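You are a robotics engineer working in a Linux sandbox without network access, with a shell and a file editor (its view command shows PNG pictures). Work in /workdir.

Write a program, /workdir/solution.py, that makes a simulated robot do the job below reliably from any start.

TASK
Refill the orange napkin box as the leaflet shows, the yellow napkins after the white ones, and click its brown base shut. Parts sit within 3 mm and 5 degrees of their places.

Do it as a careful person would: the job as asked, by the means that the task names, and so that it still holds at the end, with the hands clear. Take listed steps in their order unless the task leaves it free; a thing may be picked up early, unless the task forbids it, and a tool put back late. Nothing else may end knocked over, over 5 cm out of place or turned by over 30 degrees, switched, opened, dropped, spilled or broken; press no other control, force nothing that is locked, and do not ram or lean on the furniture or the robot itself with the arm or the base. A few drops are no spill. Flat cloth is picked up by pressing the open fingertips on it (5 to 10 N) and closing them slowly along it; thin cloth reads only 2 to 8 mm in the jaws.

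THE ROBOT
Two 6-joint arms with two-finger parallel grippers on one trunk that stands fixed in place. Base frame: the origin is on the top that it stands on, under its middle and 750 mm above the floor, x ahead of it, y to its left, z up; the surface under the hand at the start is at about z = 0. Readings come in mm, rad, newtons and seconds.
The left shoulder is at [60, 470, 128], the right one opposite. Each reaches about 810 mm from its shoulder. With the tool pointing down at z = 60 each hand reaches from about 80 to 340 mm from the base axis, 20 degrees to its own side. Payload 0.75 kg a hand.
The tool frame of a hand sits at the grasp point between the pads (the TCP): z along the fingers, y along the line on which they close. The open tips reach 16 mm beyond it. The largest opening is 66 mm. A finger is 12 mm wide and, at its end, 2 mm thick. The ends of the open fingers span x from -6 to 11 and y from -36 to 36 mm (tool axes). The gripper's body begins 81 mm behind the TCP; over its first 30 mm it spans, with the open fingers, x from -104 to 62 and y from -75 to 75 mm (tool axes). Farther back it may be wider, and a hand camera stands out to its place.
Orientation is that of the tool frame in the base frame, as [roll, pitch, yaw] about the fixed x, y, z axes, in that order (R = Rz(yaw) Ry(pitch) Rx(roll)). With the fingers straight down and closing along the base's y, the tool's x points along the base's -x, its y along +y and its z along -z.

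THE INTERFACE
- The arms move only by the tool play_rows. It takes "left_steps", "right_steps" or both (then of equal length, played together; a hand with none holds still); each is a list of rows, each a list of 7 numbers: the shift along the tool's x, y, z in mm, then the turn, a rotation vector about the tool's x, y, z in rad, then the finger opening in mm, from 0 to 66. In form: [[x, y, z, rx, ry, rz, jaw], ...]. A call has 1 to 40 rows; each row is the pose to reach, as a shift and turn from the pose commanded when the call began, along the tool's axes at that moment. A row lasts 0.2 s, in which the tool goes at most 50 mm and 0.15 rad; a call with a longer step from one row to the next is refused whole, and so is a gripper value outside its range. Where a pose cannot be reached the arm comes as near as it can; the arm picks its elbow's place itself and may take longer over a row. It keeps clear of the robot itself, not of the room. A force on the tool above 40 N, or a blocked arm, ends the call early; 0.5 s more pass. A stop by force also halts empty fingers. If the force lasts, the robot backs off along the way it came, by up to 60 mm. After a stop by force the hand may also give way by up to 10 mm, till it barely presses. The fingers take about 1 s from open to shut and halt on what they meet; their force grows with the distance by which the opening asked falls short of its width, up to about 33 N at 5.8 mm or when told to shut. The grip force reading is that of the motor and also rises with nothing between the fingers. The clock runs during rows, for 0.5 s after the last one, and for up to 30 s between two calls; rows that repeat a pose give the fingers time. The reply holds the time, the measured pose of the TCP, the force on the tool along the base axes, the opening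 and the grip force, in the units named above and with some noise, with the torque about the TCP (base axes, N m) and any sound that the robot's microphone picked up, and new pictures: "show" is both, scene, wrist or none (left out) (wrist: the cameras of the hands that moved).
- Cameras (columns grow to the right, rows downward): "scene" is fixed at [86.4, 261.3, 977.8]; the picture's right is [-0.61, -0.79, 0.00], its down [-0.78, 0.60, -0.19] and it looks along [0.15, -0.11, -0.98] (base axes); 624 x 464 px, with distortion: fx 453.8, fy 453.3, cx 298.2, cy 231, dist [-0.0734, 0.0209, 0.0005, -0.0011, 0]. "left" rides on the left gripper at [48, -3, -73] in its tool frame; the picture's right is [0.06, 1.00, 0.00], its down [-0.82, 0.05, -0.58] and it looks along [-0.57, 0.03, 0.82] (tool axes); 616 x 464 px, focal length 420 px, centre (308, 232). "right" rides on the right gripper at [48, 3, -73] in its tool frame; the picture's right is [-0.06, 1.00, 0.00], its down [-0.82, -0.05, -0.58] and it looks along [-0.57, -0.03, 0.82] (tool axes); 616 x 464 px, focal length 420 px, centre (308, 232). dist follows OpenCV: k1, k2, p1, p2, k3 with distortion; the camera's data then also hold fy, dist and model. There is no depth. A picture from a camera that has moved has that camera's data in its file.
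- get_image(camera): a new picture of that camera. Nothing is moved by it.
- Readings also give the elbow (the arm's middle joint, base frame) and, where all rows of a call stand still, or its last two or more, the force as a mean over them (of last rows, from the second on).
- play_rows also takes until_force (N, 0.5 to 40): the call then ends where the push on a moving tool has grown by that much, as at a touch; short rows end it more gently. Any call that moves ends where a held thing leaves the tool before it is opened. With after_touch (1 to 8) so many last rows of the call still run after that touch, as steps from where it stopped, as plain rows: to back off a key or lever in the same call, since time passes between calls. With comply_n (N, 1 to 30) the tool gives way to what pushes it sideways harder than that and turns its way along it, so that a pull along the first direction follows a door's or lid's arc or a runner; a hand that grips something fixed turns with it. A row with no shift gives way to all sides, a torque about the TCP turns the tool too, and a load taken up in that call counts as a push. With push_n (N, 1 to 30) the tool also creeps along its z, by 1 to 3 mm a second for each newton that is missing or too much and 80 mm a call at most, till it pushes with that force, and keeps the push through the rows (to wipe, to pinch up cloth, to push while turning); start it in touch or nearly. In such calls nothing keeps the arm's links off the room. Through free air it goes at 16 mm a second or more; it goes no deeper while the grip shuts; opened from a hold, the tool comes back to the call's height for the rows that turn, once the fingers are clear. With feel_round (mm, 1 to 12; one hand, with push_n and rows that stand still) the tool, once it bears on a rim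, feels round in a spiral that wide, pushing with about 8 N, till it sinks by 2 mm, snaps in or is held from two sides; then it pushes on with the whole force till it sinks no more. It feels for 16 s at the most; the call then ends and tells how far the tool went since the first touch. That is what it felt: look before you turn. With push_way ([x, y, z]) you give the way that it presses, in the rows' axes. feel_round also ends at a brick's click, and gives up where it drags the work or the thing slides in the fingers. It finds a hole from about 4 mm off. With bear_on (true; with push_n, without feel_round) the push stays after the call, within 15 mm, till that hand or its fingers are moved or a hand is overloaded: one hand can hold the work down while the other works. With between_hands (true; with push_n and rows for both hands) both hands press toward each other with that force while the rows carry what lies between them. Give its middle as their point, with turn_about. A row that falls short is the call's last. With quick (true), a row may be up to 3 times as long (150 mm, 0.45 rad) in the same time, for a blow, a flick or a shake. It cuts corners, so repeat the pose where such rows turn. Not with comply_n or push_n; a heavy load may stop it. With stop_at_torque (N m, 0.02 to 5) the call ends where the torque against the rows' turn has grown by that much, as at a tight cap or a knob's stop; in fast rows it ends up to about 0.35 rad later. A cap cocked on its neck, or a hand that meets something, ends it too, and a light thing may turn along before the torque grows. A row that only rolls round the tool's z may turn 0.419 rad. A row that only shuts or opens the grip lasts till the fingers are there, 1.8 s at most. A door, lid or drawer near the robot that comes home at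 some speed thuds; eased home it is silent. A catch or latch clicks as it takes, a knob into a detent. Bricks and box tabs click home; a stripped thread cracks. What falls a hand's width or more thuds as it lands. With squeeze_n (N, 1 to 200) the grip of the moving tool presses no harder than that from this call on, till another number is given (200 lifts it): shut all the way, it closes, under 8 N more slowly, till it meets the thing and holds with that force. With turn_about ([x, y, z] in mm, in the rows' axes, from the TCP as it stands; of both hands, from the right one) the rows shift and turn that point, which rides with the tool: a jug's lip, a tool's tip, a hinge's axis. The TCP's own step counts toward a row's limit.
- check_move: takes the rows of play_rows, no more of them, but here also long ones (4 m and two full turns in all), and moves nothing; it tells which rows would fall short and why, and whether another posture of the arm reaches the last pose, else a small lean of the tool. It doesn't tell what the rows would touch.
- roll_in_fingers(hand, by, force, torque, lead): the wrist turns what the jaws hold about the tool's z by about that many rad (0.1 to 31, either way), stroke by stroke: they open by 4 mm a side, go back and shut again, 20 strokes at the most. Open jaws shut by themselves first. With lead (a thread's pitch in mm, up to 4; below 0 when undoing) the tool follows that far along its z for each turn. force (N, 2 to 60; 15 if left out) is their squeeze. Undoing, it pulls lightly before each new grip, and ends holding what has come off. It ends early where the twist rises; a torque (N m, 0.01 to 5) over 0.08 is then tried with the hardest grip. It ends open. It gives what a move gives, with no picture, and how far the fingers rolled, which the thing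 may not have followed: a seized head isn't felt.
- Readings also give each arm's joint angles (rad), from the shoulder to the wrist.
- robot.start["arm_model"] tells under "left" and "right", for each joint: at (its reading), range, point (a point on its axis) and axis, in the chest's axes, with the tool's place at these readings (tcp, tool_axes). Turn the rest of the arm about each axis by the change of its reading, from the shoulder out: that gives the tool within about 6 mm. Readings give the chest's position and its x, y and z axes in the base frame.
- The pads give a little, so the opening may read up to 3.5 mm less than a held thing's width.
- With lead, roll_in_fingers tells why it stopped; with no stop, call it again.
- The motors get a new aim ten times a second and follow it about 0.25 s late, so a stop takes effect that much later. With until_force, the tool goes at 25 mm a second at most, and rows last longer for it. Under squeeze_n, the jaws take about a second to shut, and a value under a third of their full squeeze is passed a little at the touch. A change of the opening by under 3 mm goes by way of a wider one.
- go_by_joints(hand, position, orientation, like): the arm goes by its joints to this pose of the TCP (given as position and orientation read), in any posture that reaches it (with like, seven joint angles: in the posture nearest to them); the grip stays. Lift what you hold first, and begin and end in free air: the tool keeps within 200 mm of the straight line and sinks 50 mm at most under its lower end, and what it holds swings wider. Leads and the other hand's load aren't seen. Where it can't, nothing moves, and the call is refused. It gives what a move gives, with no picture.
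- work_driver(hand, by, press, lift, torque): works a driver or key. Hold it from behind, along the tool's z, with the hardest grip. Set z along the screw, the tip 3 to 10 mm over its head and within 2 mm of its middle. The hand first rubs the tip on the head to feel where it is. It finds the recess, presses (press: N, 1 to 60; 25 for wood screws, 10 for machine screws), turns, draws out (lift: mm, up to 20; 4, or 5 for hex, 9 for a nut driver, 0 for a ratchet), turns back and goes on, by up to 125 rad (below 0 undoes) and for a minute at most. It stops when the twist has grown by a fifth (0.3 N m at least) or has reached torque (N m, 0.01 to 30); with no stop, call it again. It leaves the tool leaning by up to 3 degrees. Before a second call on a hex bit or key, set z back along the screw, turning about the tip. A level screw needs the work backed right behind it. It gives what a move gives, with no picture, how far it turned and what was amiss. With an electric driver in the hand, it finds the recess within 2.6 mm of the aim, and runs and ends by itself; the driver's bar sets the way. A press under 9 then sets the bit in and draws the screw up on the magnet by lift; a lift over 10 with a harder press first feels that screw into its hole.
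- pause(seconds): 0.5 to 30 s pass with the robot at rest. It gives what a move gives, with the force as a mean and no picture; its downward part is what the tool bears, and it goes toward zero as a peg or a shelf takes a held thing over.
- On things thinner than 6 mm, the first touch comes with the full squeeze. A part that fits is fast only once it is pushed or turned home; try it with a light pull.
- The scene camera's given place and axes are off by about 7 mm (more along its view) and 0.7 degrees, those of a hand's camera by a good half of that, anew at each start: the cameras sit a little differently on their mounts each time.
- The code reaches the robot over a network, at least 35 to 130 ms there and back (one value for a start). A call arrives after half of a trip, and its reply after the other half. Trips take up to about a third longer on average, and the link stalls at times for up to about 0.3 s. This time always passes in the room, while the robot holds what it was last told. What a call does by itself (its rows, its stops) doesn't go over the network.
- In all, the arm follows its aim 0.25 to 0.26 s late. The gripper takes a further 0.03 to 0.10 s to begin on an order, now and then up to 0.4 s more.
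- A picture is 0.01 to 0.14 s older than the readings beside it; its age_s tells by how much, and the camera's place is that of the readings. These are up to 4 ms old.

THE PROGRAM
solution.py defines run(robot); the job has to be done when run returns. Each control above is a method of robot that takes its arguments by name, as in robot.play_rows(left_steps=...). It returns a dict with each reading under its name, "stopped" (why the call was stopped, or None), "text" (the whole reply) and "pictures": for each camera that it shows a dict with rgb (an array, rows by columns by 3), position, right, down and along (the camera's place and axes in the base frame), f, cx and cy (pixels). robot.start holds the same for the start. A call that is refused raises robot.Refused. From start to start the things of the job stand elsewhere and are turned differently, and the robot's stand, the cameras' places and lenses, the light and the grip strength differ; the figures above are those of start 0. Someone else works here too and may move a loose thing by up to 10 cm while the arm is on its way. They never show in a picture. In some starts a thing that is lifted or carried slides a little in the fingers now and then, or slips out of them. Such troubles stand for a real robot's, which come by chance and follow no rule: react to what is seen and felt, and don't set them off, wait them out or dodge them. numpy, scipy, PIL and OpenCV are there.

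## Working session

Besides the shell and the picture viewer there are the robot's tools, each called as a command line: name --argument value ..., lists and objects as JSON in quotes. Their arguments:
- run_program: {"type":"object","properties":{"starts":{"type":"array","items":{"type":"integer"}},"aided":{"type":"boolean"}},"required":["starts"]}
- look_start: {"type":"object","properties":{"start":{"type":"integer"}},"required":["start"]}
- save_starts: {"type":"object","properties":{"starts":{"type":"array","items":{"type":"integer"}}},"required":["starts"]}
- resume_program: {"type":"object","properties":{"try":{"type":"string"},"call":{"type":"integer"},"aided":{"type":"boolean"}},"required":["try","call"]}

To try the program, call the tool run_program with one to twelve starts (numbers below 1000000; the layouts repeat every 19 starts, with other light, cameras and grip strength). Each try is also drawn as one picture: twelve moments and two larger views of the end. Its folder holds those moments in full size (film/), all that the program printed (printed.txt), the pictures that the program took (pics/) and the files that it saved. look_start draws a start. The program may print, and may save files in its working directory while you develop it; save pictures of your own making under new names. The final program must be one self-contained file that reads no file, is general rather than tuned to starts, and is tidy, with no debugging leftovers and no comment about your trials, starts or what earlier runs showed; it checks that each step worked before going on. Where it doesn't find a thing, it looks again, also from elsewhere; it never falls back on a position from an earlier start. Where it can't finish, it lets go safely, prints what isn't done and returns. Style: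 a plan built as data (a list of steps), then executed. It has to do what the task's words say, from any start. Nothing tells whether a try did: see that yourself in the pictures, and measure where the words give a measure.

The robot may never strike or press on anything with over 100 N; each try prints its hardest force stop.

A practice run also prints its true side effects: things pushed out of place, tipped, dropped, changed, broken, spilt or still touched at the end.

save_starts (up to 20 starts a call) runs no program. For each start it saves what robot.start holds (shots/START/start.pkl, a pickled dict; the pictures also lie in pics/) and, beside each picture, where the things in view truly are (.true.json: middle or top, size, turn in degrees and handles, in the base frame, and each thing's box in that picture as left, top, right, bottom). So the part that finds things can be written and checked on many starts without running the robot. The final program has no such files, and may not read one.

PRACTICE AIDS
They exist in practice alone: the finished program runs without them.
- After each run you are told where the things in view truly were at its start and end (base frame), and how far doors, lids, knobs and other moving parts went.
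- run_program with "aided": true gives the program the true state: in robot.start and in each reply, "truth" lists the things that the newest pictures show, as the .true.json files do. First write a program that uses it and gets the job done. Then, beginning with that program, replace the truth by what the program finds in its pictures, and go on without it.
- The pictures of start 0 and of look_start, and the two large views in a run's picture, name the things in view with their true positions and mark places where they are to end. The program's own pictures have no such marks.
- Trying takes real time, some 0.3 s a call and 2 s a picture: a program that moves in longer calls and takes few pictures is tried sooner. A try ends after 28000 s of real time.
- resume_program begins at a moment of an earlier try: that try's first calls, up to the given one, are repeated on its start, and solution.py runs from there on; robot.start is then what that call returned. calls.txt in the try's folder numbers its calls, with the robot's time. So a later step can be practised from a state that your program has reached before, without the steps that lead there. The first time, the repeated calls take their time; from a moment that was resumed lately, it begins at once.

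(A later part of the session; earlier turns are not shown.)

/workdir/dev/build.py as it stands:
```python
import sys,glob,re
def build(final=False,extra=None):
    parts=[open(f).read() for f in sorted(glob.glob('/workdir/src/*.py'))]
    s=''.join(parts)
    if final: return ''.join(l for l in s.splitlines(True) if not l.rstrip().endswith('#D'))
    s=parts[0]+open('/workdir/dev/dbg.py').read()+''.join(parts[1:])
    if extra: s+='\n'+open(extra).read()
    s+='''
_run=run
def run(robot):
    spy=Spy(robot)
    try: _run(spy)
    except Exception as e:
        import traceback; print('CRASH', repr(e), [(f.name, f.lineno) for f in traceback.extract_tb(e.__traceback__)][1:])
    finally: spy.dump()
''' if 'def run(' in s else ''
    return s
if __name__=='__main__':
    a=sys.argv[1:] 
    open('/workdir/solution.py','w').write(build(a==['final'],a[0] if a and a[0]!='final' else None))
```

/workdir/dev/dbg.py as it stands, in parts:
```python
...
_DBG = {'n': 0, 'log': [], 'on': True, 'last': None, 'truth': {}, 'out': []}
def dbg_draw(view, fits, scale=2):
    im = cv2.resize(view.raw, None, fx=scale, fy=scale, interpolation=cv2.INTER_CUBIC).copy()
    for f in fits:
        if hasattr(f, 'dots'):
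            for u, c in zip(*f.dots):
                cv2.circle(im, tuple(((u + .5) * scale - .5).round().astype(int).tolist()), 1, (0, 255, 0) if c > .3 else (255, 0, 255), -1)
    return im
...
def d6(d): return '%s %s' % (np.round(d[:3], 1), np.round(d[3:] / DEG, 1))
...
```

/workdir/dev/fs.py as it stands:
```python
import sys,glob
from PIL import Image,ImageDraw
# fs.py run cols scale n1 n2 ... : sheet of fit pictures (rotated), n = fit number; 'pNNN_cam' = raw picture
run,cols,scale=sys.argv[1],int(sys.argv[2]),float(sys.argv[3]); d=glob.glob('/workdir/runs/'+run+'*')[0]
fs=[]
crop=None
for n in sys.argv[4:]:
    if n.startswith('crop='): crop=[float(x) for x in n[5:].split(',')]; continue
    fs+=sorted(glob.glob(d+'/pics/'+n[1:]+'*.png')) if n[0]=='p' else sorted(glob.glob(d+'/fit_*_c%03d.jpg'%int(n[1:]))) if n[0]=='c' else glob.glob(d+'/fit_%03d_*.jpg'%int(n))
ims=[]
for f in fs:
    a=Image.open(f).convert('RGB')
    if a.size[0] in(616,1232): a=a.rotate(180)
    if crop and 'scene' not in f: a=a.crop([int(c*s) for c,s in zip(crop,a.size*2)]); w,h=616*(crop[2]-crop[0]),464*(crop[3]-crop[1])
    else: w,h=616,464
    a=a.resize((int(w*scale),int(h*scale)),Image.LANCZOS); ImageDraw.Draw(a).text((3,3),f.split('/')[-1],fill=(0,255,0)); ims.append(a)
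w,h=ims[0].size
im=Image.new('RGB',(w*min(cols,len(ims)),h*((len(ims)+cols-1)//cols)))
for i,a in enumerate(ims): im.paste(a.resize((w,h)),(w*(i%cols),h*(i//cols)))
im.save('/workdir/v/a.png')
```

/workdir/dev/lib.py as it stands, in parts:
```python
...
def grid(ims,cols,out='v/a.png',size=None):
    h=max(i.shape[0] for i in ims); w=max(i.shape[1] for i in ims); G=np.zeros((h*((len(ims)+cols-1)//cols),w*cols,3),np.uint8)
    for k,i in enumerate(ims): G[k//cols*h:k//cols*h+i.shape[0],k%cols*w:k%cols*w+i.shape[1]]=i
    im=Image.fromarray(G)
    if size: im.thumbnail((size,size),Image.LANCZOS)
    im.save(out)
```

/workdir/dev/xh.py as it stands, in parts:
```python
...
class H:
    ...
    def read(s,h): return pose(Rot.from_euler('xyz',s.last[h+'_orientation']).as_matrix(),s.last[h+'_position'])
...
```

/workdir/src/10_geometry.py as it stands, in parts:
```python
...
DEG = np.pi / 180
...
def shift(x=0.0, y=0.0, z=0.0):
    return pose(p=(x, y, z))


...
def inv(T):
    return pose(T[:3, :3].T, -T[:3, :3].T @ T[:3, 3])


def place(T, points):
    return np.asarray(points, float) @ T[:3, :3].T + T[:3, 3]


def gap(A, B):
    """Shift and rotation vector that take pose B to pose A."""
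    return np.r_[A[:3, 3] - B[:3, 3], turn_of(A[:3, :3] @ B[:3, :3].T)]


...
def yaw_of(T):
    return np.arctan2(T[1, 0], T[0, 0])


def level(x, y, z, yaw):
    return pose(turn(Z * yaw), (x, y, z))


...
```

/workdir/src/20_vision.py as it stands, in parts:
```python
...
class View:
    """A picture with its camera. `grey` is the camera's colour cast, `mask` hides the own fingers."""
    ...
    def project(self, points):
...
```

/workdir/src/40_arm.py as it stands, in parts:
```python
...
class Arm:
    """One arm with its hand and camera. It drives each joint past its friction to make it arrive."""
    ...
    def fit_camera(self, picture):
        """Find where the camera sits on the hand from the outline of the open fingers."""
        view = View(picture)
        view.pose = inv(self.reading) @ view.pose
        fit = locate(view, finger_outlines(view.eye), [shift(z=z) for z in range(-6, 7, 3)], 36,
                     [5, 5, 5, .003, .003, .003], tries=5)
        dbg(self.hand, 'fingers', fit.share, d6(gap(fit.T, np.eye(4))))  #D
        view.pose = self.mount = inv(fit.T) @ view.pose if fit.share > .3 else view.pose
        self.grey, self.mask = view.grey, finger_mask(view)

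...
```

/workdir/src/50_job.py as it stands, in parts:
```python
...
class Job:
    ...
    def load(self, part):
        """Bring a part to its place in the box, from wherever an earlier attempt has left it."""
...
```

View /workdir/start0/pics/000_scene.png

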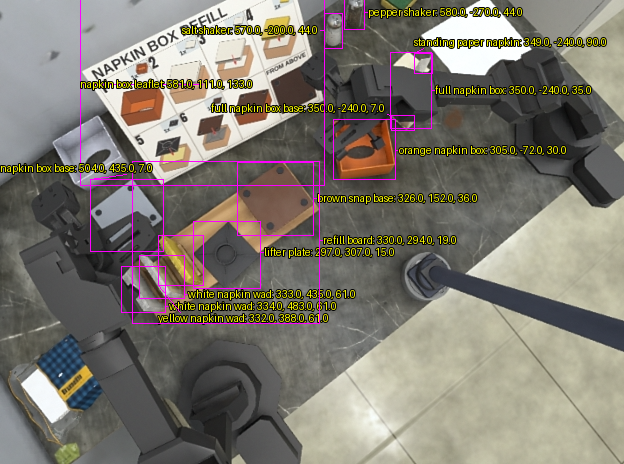

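```bash
cd /workdir && cat > dev/fing.py <<'EOF'
exec(open('dev/lib.py').read())
import types
sts=[(f'shot{k}',pickle.load(open(f'shots/{k}/start.pkl','rb'))) for k in range(19)]
sts+=[(d[-10:],pickle.load(open(d+'/log.pkl','rb'))[0]) for d in sorted(glob.glob('runs/013*'))]
ims=[]
for n,st in sts:
    for hand in ('left','right'):
        a=Arm(types.SimpleNamespace(start=st),hand)
        print(n,_DBG['out'][-1],st[hand+'_grip_width'])
EOF
python3 dev/fing.py; ls shots
```

```text
shot0 [0] left fingers 1.0 [1.3 0.9 2.8] [ 0.1 -0.1  0.1] 65.8
shot0 [0] right fingers 0.96 [ 2.2  0.1 -4.3] [-0.  -0.1 -0. ] 66.0
shot1 [0] left fingers 0.99 [-0.1  3.1  0.1] [-0.  -0.2  0.1] 66.0
shot1 [0] right fingers 0.67 [-4.5  1.8  0.3] [-0.1 -0.   0.2] 65.9
shot2 [0] left fingers 0.97 [-0.3 -0.4  5.7] [-0.2  0.   0.5] 66.0
shot2 [0] right fingers 0.94 [-1.7 -1.4 -0.3] [ 0.  -0.  -0.2] 65.7
shot3 [0] left fingers 0.95 [-2.  -0.3  5.5] [ 0.1 -0.1  0.1] 66.0
shot3 [0] right fingers 0.95 [ 0.6 -0.8  5.2] [ 0.1 -0.2 -0.3] 65.9
shot4 [0] left fingers 0.96 [ 0.2 -4.  -2. ] [ 0.1 -0.1  0.1] 66.0
shot4 [0] right fingers 0.93 [ 0.7 -2.5  5.1] [ 0.3 -0.2 -0.6] 65.8
shot5 [0] left fingers 0.97 [-1.9  4.9  2.7] [-0.3 -0.1  0.6] 66.1
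shot5 [0] right fingers 0.94 [-1.5 -2.8 -5.6] [-0.1 -0.  -0. ] 65.9
shot6 [0] left fingers 0.97 [-2.1 -4.1  5. ] [ 0.1 -0.   0.1] 66.2
shot6 [0] right fingers 0.68 [-3.3  2.1 -3.7] [ 0.  -0.1 -0. ] 66.0
shot7 [0] left fingers 0.99 [-0.7  0.4  7.5] [ 0.2 -0.1 -0.1] 65.7
shot7 [0] right fingers 0.9 [-4.3 -2.9 -2. ] [-0.1 -0.1  0.1] 65.9
shot8 [0] left fingers 0.97 [-2.   0.6 -1.1] [ 0.2 -0.1 -0.3] 65.8
shot8 [0] right fingers 0.92 [-1.5  0.7  3.8] [-0.1 -0.1  0. ] 66.1
shot9 [0] left fingers 0.99 [-5.2 -0.3  6.8] [ 0.3 -0.2 -0.4] 65.9
shot9 [0] right fingers 0.83 [ 4.6 -1.9 -2.1] [-0.  -0.1 -0.2] 65.9
shot10 [0] left fingers 0.96 [ 3.9 -0.3 -1.2] [ 0.  -0.2  0. ] 65.9
shot10 [0] right fingers 0.98 [ 3.8 -2.1 -0.7] [ 0.1 -0.1  0. ] 66.0
shot11 [0] left fingers 0.63 [ 4.3  0.2 -1.7] [ 0.1 -0.1 -0.5] 65.8
shot11 [0] right fingers 0.94 [ 3.3 -0.1 -6.7] [ 0.1 -0.1 -0.1] 66.0
shot12 [0] left fingers 0.89 [ 0.7 -0.7  4.3] [ 0.  -0.2  0.1] 65.7
shot12 [0] right fingers 0.98 [-6.7 -5.   6.7] [ 0.  -0.1 -0.2] 66.0
shot13 [0] left fingers 0.96 [-1.5 -2.6  0.9] [-0.  -0.2  0.2] 65.9
shot13 [0] right fingers 0.88 [ 0.8  1.3 -1.2] [ 0.1  0.  -0.2] 66.3
shot14 [0] left fingers 0.98 [-1.6  3.5  4.4] [0. 0. 0.] 66.0
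shot14 [0] right fingers 0.95 [5.5 1.3 3.2] [-0.1 -0.1 -0.2] 66.2
shot15 [0] left fingers 0.98 [ 0.4  2.9 -2. ] [-0.2 -0.1  0.4] 66.1
shot15 [0] right fingers 0.96 [1.3 3.4 1.5] [ 0.1 -0.1 -0.3] 65.8
shot16 [0] left fingers 0.98 [ 4.3  0.4 -2. ] [ 0.2 -0.  -0.2] 65.8
shot16 [0] right fingers 0.91 [2.5 1.3 0.4] [-0.1 -0.1  0.2] 65.9
shot17 [0] left fingers 0.97 [-8.  -1.9  5.1] [ 0.1 -0.1 -0. ] 65.8
shot17 [0] right fingers 0.91 [ 1.1  0.3 -1.3] [-0.2 -0.2  0.3] 65.8
shot18 [0] left fingers 0.97 [-4.8  3.1 -0.5] [ 0.1 -0.   0.1] 66.0
shot18 [0] right fingers 0.95 [ 0.9  3.  -2.3] [ 0.  -0.1 -0. ] 66.1
013_start1 [0] left fingers 0.99 [-0.1  3.1  0.1] [-0.  -0.2  0.1] 66.0
013_start1 [0] right fingers 0.67 [-4.5  1.8  0.3] [-0.1 -0.   0.2] 65.9
013_start2 [0] left fingers 0.97 [-0.3 -0.4  5.7] [-0.2  0.   0.5] 66.0
013_start2 [0] right fingers 0.94 [-1.7 -1.4 -0.3] [ 0.  -0.  -0.2] 65.7
0
1
10
11
12
13
14
15
16
17
18
2
3
4
5
6
7
8
9
```

```bash
cd /workdir && python3 dev/fs.py 013_start1 2 1.0 1 2
```

```text
(no output)
```

View /workdir/v/a.png

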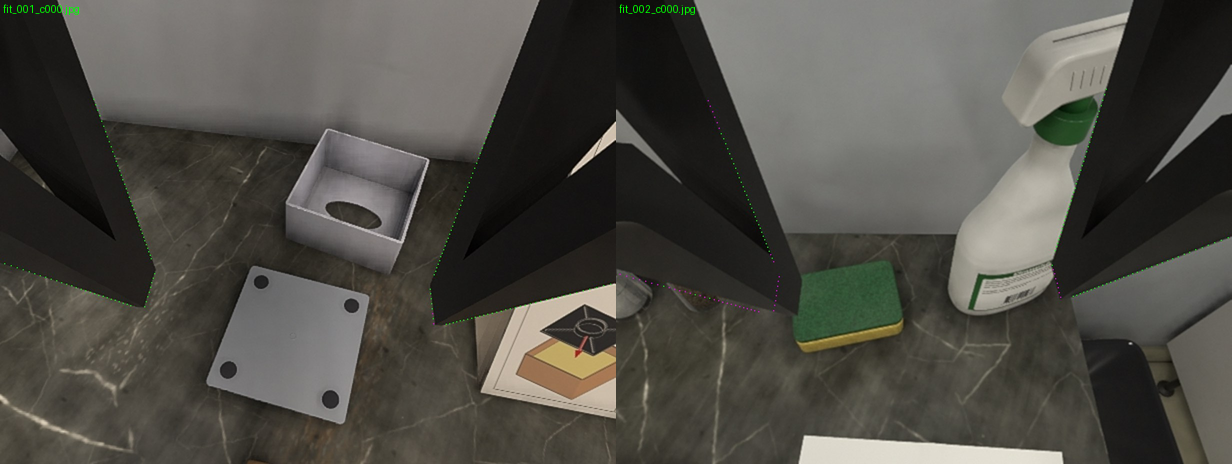

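```bash
cd /workdir && python3 - <<'EOF'
import re
p='src/40_arm.py'; s=open(p).read()
s=s.replace("""[shift(z=z) for z in range(-6, 7, 3)], 36,
                     [5, 5, 5, .003, .003, .003], tries=5)""","""[shift(x, 0, z) for x in (-6, 0, 6) for z in range(-15, 16, 3)],
                     40, [5, 5, 5, .003, .003, .003], tries=16)""")
open(p,'w').write(s)
EOF
time python3 dev/fing.py | awk '{print}' | sed -e 's/\[0\]//' -e 's/  */ /g' | awk '$4<0.93'
```

```text
shot7 right fingers 0.9 [-4.3 -2.9 -2. ] [-0.1 -0.1 0.1] 65.9
shot8 right fingers 0.92 [-1.5 0.7 3.8] [-0.1 -0.1 0. ] 66.1
shot9 right fingers 0.83 [ 4.6 -1.9 -2.1] [-0. -0.1 -0.2] 65.9
shot12 left fingers 0.89 [ 0.7 -0.7 4.3] [ 0. -0.2 0.1] 65.7
shot13 right fingers 0.88 [ 0.8 1.3 -1.2] [ 0.1 0. -0.2] 66.3
shot16 right fingers 0.91 [2.5 1.3 0.4] [-0.1 -0.1 0.2] 65.9
shot17 right fingers 0.91 [ 1.1 0.3 -1.3] [-0.2 -0.2 0.3] 65.8
real	0m9.523s
user	0m9.768s
sys	0m0.830s
```

```bash
cd /workdir && python3 dev/fing.py | sed -e 's/\[0\]//' -e 's/  */ /g' | grep -E "shot(1|6|11) " ; cat > /tmp/f2.py <<'EOF'
exec(open('dev/lib.py').read())
import types
ims=[]
for k,hand in ((1,'right'),(9,'right'),(12,'left'),(13,'right')):
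    st=pickle.load(open(f'shots/{k}/start.pkl','rb'))
    got=[]
    dbg_fit=lambda v,s,f: got.append(dbg_draw(v,[f]))
    a=Arm(types.SimpleNamespace(start=st),hand)
    ims.append(got[-1][::-1,::-1][250:750])
grid(ims,2,size=1700)
EOF
python3 /tmp/f2.py
```

```text
shot1 left fingers 0.99 [-0.1 3.1 0.1] [-0. -0.2 0.1] 66.0
shot1 right fingers 0.98 [-7.9 -1.1 9.2] [ 0.2 -0.2 -0.3] 65.9
shot6 left fingers 0.97 [-2.1 -4.1 5. ] [ 0.1 -0. 0.1] 66.2
shot6 right fingers 0.94 [-6.6 -0.5 8.3] [ 0. -0.2 0. ] 66.0
shot11 left fingers 0.99 [ 6.1 1.8 -7.4] [ 0.1 -0.1 0.1] 65.8
shot11 right fingers 0.94 [ 3.3 -0.1 -6.7] [ 0.1 -0.1 -0.1] 66.0
```

View /workdir/v/a.png

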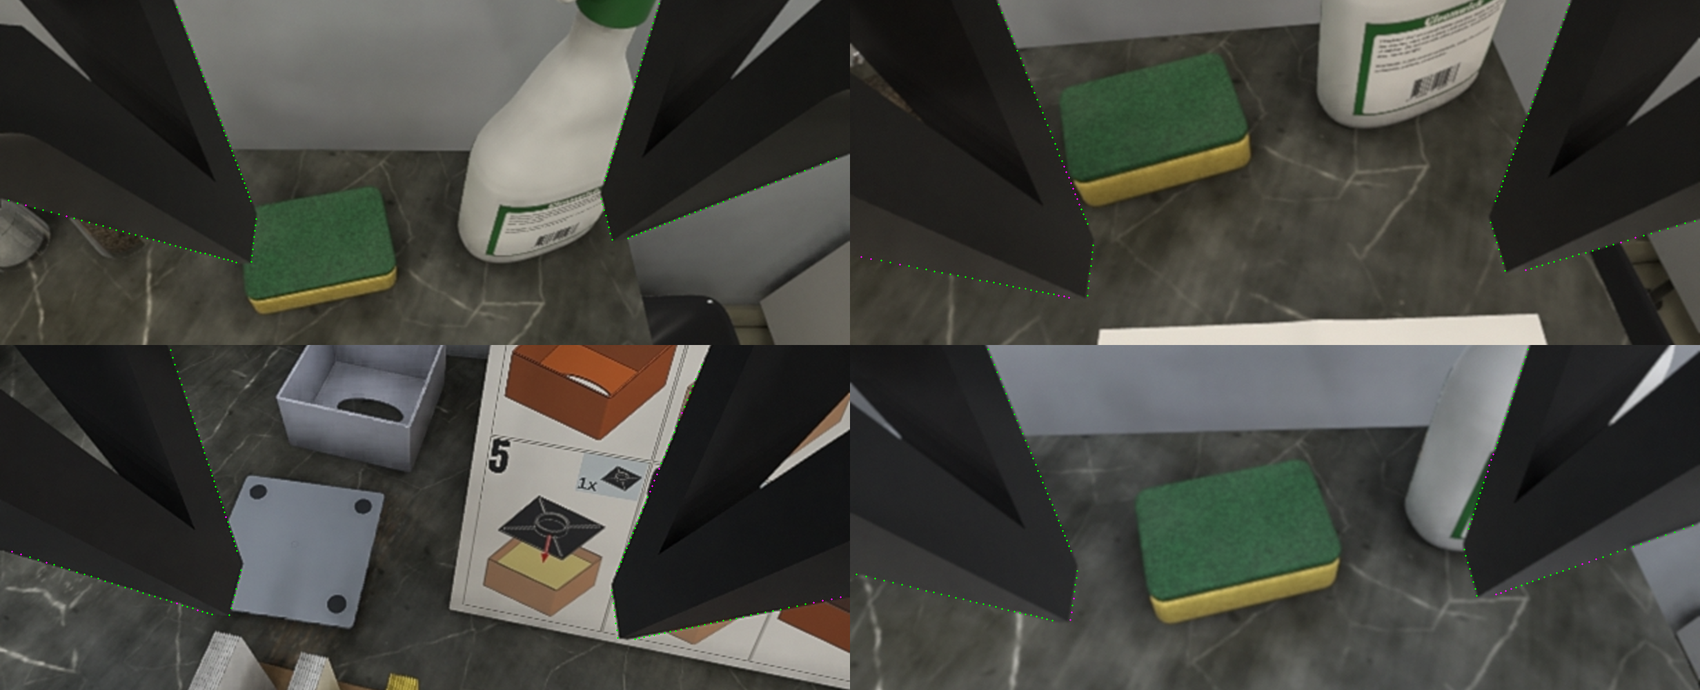

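```bash
cd /workdir && cat > dev/rl.py <<'EOF'
exec(open('/workdir/dev/lib.py').read())
def recs(*runs):
    for p in runs:
        for f in sorted(glob.glob('/workdir/runs/'+p+'*/rec.pkl')):
            for r in pickle.load(open(f,'rb')):
                r['run']=f.split('/')[-2]; yield r
def rview(r):
    v=View(r['pic'],r['grey']); v.pose=r['cam']; v.mask=r['mask']; return v
def rtruth(r):
    T=r['truth'] or []
    b=[t for t in T if t['name']=='orange napkin box']
    if not b: return []
    b=b[0]; out=[]
    yaw=b['yaw']*DEG; yaw+=np.round((yaw_of(r['box'])-yaw)/(np.pi/2))*np.pi/2
    B=level(*b['centre'][:2],b['centre'][2]-30,yaw)
    for t in T:
        if 'centre' in t and any(n in t['name'] for n in ('wad','lifter','brown')):
            d=place(inv(B),t['centre'])
            if np.hypot(*d[:2])<120: out.append((t['name'],d,(t['yaw']-b['yaw']+45)%90-45,t.get('tilt')))
    return out
def crop(v,fits,at,half=130,scale=3):
    im=dbg_draw(v,fits,scale); c=(v.project(at[None])[0]*scale).astype(int); h=half*scale
    im=np.pad(im,((h,h),(h,h),(0,0))); return im[c[1]:c[1]+2*h,c[0]:c[0]+2*h][::-1,::-1].copy()
EOF
cat > /tmp/a.py <<'EOF'
exec(open('/workdir/dev/rl.py').read())
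for r in recs('013'):
    print(r['run'],r['call'],r['kind'],r['part'],None if r['got'] is None else d6(gap(r['got'],shift(z=r['floor']))), [(n[:6],d,round(y,1),t) for n,d,y,t in rtruth(r) if n[:5]==r['part'][:5]][-1:])
EOF
python3 /tmp/a.py | sed -e 's/  */ /g' -e 's/array//g' | cut -c1-170
```

```text
013_start1 26 watch white wad [ -4.6 5.9 111.9] [-1.2 39.9 -3.1] [('white ', ([ 0.8, 5.3, 121. ]), -4.0, 40)]
013_start1 28 watch white wad [-2. 1. 90.3] [-0.2 40.5 -0.1] [('white ', ([ 3.9, 0.9, 100. ]), 0.0, 41)]
013_start1 30 watch white wad [-1. -1.2 95.5] [-0. 40.1 -0. ] [('white ', ([ 4.6, -2. , 105. ]), 0.0, 40)]
013_start1 32 watch white wad [-0.1 1.2 38. ] [ 1. 40.1 -0.2] [('white ', ([ 4.9, 1.1, 47. ]), 1.0, 40)]
013_start1 36 watch white wad [-2.3 -1.5 33.7] [-2.6 41. 0.9] [('white ', ([ 3.4, -1.3, 43. ]), 0.0, 40)]
013_start1 40 watch white wad [-1. -0.3 36.7] [ 1.6 39.8 -0.6] [('white ', ([ 4.3, -1. , 46. ]), 0.0, 39)]
013_start1 44 measure white wad [-3.4 0.3 -3.1] [-0.3 2. 0.4] [('white ', ([-1. , -0.2, 9. ]), 0.0, 0)]
013_start1 56 measure white wad [ 0.2 -1.5 -0. ] [ 0. -0. 0.] [('white ', ([ 0.2, -1. , 9. ]), 0.0, 0)]
013_start1 74 watch white wad [-0.8 5.9 93. ] [-1.1 28.9 -3.2] [('white ', ([ 5.9, 5.5, 116. ]), -4.0, 149)]
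013_start1 76 watch white wad [ 0.9 2.9 72.9] [ 0.3 32.4 -0.4] [('white ', ([ 5.6, 2.3, 96. ]), 0.0, 147)]
013_start1 78 watch white wad [-0.4 -0.1 74.4] [-0. 30.6 -0.1] [('white ', ([ 5.1, 0.2, 97. ]), 0.0, 148)]
013_start1 80 watch white wad [ 2.1 -0.4 29.3] [ 0.4 32.6 -0.4] [('white ', ([ 6.3, -0.6, 52. ]), 0.0, 148)]
013_start1 84 measure white wad [-2. -0.2 -0.1] [ 0.1 -0.1 -0.2] [('white ', ([-1.9, -0.4, 23. ]), 0.0, 180)]
013_start1 104 watch yellow wad [-8.4 10. 76.3] [-0. 23.1 0.5] [('yellow', ([ -4.2, 9.3, 114. ]), 1.0, 157)]
013_start1 106 watch yellow wad [ 1.3 0.5 54.6] [ 0.4 22.5 -0.3] [('yellow', ([ 5.1, 0.2, 92. ]), 0.0, 157)]
013_start1 108 watch yellow wad [ 1.5 0.8 20.5] [ 0.7 23.7 -0.1] [('yellow', ([ 4.9, 1.1, 58. ]), 0.0, 157)]
013_start1 112 measure yellow wad [ 1.8 1. -0.2] [-0. -0.1 -0. ] [('yellow', ([ 1.9, 0.4, 37. ]), 0.0, 180)]
013_start1 134 watch lifter plate [-1.4 9.8 35.6] [-0.2 -0.4 7.4] [('lifter', ([-0.8, 8. , 89. ]), 8.0, 1)]
013_start1 136 watch lifter plate [-1.3 2.6 21. ] [-1. -0.6 -0.2] [('lifter', ([-1. , -0.2, 75. ]), 0.0, 1)]
013_start1 138 watch lifter plate [-0.8 0.6 19.2] [0.2 0. 0.3] [('lifter', ([-0.3, -3.1, 73. ]), 1.0, 1)]
013_start1 140 watch lifter plate [ 1.8 -6.5 11.9] [-2.8 1.1 1.1] [('lifter', ([ 1.8, -7.8, 64. ]), 1.0, 3)]
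013_start1 146 watch lifter plate [-4.7 9.5 -7.6] [ 1.3 -0.5 -0.5] [('lifter', ([ 0.2, -1. , 53. ]), 0.0, 1)]
013_start1 150 watch lifter plate [ 6.8 -7.6 14.5] [-1.6 -1.7 -0.1] [('lifter', ([ 7.1, -8.6, 68. ]), 0.0, 3)]
013_start1 156 watch lifter plate [-6.6 11.1 -8.3] [ 2.5 5.1 -0.8] [('lifter', ([ 1.2, -0.7, 52. ]), 0.0, 1)]
013_start1 160 measure lifter plate [ 1.2 -2.1 -0. ] [ 0. -0.1 -0.1] [('lifter', ([ 1.2, -0.7, 51. ]), 0.0, 0)]
013_start1 170 measure lifter plate [-2.3 -0.6 -0.2] [-0. -0.4 -0. ] [('lifter', ([-1.9, -0.4, 51. ]), 0.0, 0)]
013_start1 178 measure lifter plate [-1.5 2. -0. ] [-0.1 -0.1 -0. ] [('lifter', ([-1.6, 2.7, 51. ]), 0.0, 0)]
013_start1 185 measure lifter plate [-1.7 -1. -0. ] [-0. 0. -0.] [('lifter', ([-1.9, -0.4, 51. ]), 0.0, 0)]
013_start1 204 watch brown base [-6. 10.4 60.1] [-3.9 20.5 -0.1] [('brown ', ([ -4.4, 10.3, 120. ]), -1.0, 21)]
013_start1 206 watch brown base [ 0.8 2.5 38.9] [-3.7 20.2 -0.4] [('brown ', ([ 2.5, 2.6, 99. ]), -1.0, 21)]
013_start1 208 watch brown base [ 1.6 1.6 40.6] [-3.7 19.8 -0.6] [('brown ', ([ 2.7, 1.6, 101. ]), -1.0, 20)]
013_start1 210 watch brown base [ 1.3 -1. 39.1] [-3.9 20.2 -0.8] [('brown ', ([ 2.2, -0.5, 99. ]), -2.0, 21)]
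013_start1 212 watch brown base [ 1.4 0.2 26.5] [-3.7 19.7 -0.8] [('brown ', ([ 2.9, 0.7, 87. ]), -1.0, 20)]
013_start1 214 watch brown base [ 3. 2.5 25.9] [-4. 20.3 -0.9] [('brown ', ([ 4.6, 2.1, 86. ]), -1.0, 21)]
013_start1 216 watch brown base [ 1.5 -0.2 20.7] [ 0.3 20.3 -0.2] [('brown ', ([ 3.1, -0.4, 81. ]), -1.0, 20)]
013_start1 218 watch brown base [ 4. 0.4 22. ] [ 0.2 20.1 0. ] [('brown ', ([ 4.1, -0.1, 82. ]), 0.0, 20)]
013_start1 224 measure brown base [-0.9 0.2 0.2] [-0.3 -0.4 0.3] [('brown ', ([ 0., 0., 60.]), 0.0, 0)]
013_start1 235 measure brown base [-0.9 0.2 -0.9] [-0.4 -0.5 0.1] [('brown ', ([-0., 0., 58.]), 0.0, 0)]
013_start2 26 watch white wad [-14.9 -3.4 116.3] [-0.2 42. -0.9] [('white ', ([ -8.2, -2.7, 125. ]), -1.0, 42)]
013_start2 28 watch white wad [-1.1 0.5 95.2] [-0.4 39.9 -0. ] [('white ', ([ 5.6, 0.9, 105. ]), 0.0, 40)]
013_start2 30 watch white wad [-0.4 -0.8 34.8] [-0.5 39.9 -0.1] [('white ', ([ 6.4, 0.3, 45. ]), 0.0, 40)]
013_start2 34 measure white wad [-3.7 -0.8 -2.9] [ 0.4 1.3 -0.2] [('white ', ([-1.4, -0.2, 9. ]), 0.0, 0)]
013_start2 44 measure white wad [-3.6 -0.5 -2.8] [ 1.4 0.2 -180. ] [('white ', ([-0.8, 0.6, 9. ]), 0.0, 0)]
013_start2 51 measure white wad [-2. -0.4 -2.7] [ -0. 0.5 -90.1] [('white ', ([0.6, 0.8, 9. ]), 0.0, 0)]
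013_start2 68 watch white wad [-6.9 -0.5 89. ] [-0.3 32.5 -1. ] [('white ', ([0.6, 0.8, 9. ]), 0.0, 0)]
013_start2 70 watch white wad [ 4.8 0.8 74.4] [ 0.3 29.4 -0.3] [('white ', ([0.6, 0.8, 9. ]), 0.0, 0)]
013_start2 72 watch white wad [ 0.4 1.1 74.7] [-0.7 30.9 0.4] [('white ', ([0.6, 0.8, 9. ]), 0.0, 0)]
013_start2 74 watch white wad [ 0.3 -1.4 28.4] [ 1.8 31.6 -1.1] [('white ', ([0.6, 0.8, 9. ]), 0.0, 0)]
013_start2 78 watch white wad [ 0.5 0.7 29.2] [ 0.4 31.1 -0.5] [('white ', ([0., 0., 9.]), 0.0, 0)]
013_start2 82 measure white wad [-4.4 0.3 -3. ] [ 0.3 0.5 -0. ] [('white ', ([0., 0., 9.]), 0.0, 0)]
013_start2 92 measure white wad [-3.2 -0.6 -2.8] [ 0.6 0.2 -179.8] [('white ', ([ 1.6, -1.2, 9. ]), 0.0, 0)]
013_start2 99 measure white wad [-1. -0.7 -2.7] [ 0.4 0.6 -0. ] [('white ', ([2.8, 0.4, 9. ]), 0.0, 0)]
013_start2 117 watch yellow wad [ 1.5 -6.6 65.6] [-0.2 23.3 -0.1] [('yellow', ([ 9.9, -3.5, 106. ]), 0.0, 156)]
013_start2 119 watch yellow wad [ 0.7 1.3 54.4] [-0.2 22.8 0.1] [('yellow', ([ 7.4, 3.3, 95. ]), 0.0, 156)]
013_start2 121 watch yellow wad [-0.1 0.8 23.8] [ 2.1 24.7 -0.7] [('yellow', ([ 5.4, 2.3, 64. ]), 0.0, 156)]
013_start2 125 measure yellow wad [-1.7 2.6 -0.2] [ 0.3 0. -0.1] [('yellow', ([-1.8, 2.6, 37. ]), 0.0, 180)]
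013_start2 135 measure yellow wad [-1.8 2.3 -0. ] [ 0.2 0. -0.1] [('yellow', ([-2.4, 1.8, 37. ]), 0.0, 180)]
013_start2 142 measure yellow wad [-3.8 -0.4 -2.9] [ 0.5 0.3 -0.2] [('yellow', ([-1.4, -0.2, 37. ]), 0.0, 180)]
013_start2 149 measure yellow wad [-2.5 -0.3 -3. ] [ 0.3 0.2 -0.2] [('yellow', ([-0.8, 0.6, 37. ]), 0.0, 180)]
013_start2 156 measure yellow wad [-1.2 -0.5 -2.8] [ -0.3 -0.3 180. ] [('yellow', ([ 1.4, 0.2, 37. ]), 0.0, 180)]
013_start2 178 watch lifter plate [-12.9 -7.9 41.5] [-1.2 -0.2 0.2] [('lifter', ([-10.9, -8.2, 94. ]), 0.0, 1)]
013_start2 180 watch lifter plate [ 6.8 -0.3 22.5] [ 0.8 -2.7 0.9] [('lifter', ([ 3., -1., 73.]), 0.0, 1)]
013_start2 182 watch lifter plate [-2.7 -0.7 21.5] [ 0.1 1.7 -1.1] [('lifter', ([-4.2, -0.7, 71. ]), -1.0, 4)]
013_start2 184 watch lifter plate [-3.2 -0.4 14.3] [-0.6 0.4 0.3] [('lifter', ([-0.6, -0.8, 67. ]), 0.0, 2)]
013_start2 186 watch lifter plate [ 3.8 0.6 23.8] [-1. -1.2 -0.2] [('lifter', ([ 1.4, 0.2, 74. ]), 0.0, 1)]
013_start2 188 watch lifter plate [-4.6 1.5 18.1] [1. 1.8 0.7] [('lifter', ([-2.2, 0.4, 70. ]), 0.0, 3)]
013_start2 206 watch lifter plate [16. 9.8 29.9] [ 1.6 -0.9 3.2] [('lifter', ([16.5, 9.1, 82. ]), 3.0, 2)]
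013_start2 208 watch lifter plate [ 1. 0.8 19.7] [-0.2 -1. 0.1] [('lifter', ([ 0.6, 0.8, 72. ]), 0.0, 0)]
013_start2 210 watch lifter plate [-0.4 0.7 -0.2] [ 0.1 0.6 -0.1] [('lifter', ([ 0., 0., 52.]), 0.0, 1)]
013_start2 214 measure lifter plate [ 0.6 0.2 -0.1] [-0.1 -0.2 -0. ] [('lifter', ([ 0., 0., 51.]), 0.0, 0)]
```

```bash
cd /workdir && grep -n "range(-15" src/40_arm.py; cat > /tmp/a.py <<'EOF'
exec(open('/workdir/dev/rl.py').read())
ims=[]
want={('013_start2',34),('013_start2',82),('013_start2',142),('013_start2',180),('013_start1',146),('013_start1',160)}
for r in recs('013'):
    if (r['run'],r['call']) in want:
        v=rview(r); ims.append(crop(v,[],place(r['box'],Z*50),half=125,scale=2))
grid(ims,3)
EOF
python3 /tmp/a.py
```

```text
139:        fit = locate(view, finger_outlines(view.eye), [shift(x, 0, z) for x in (-6, 0, 6) for z in range(-15, 16, 3)],
```

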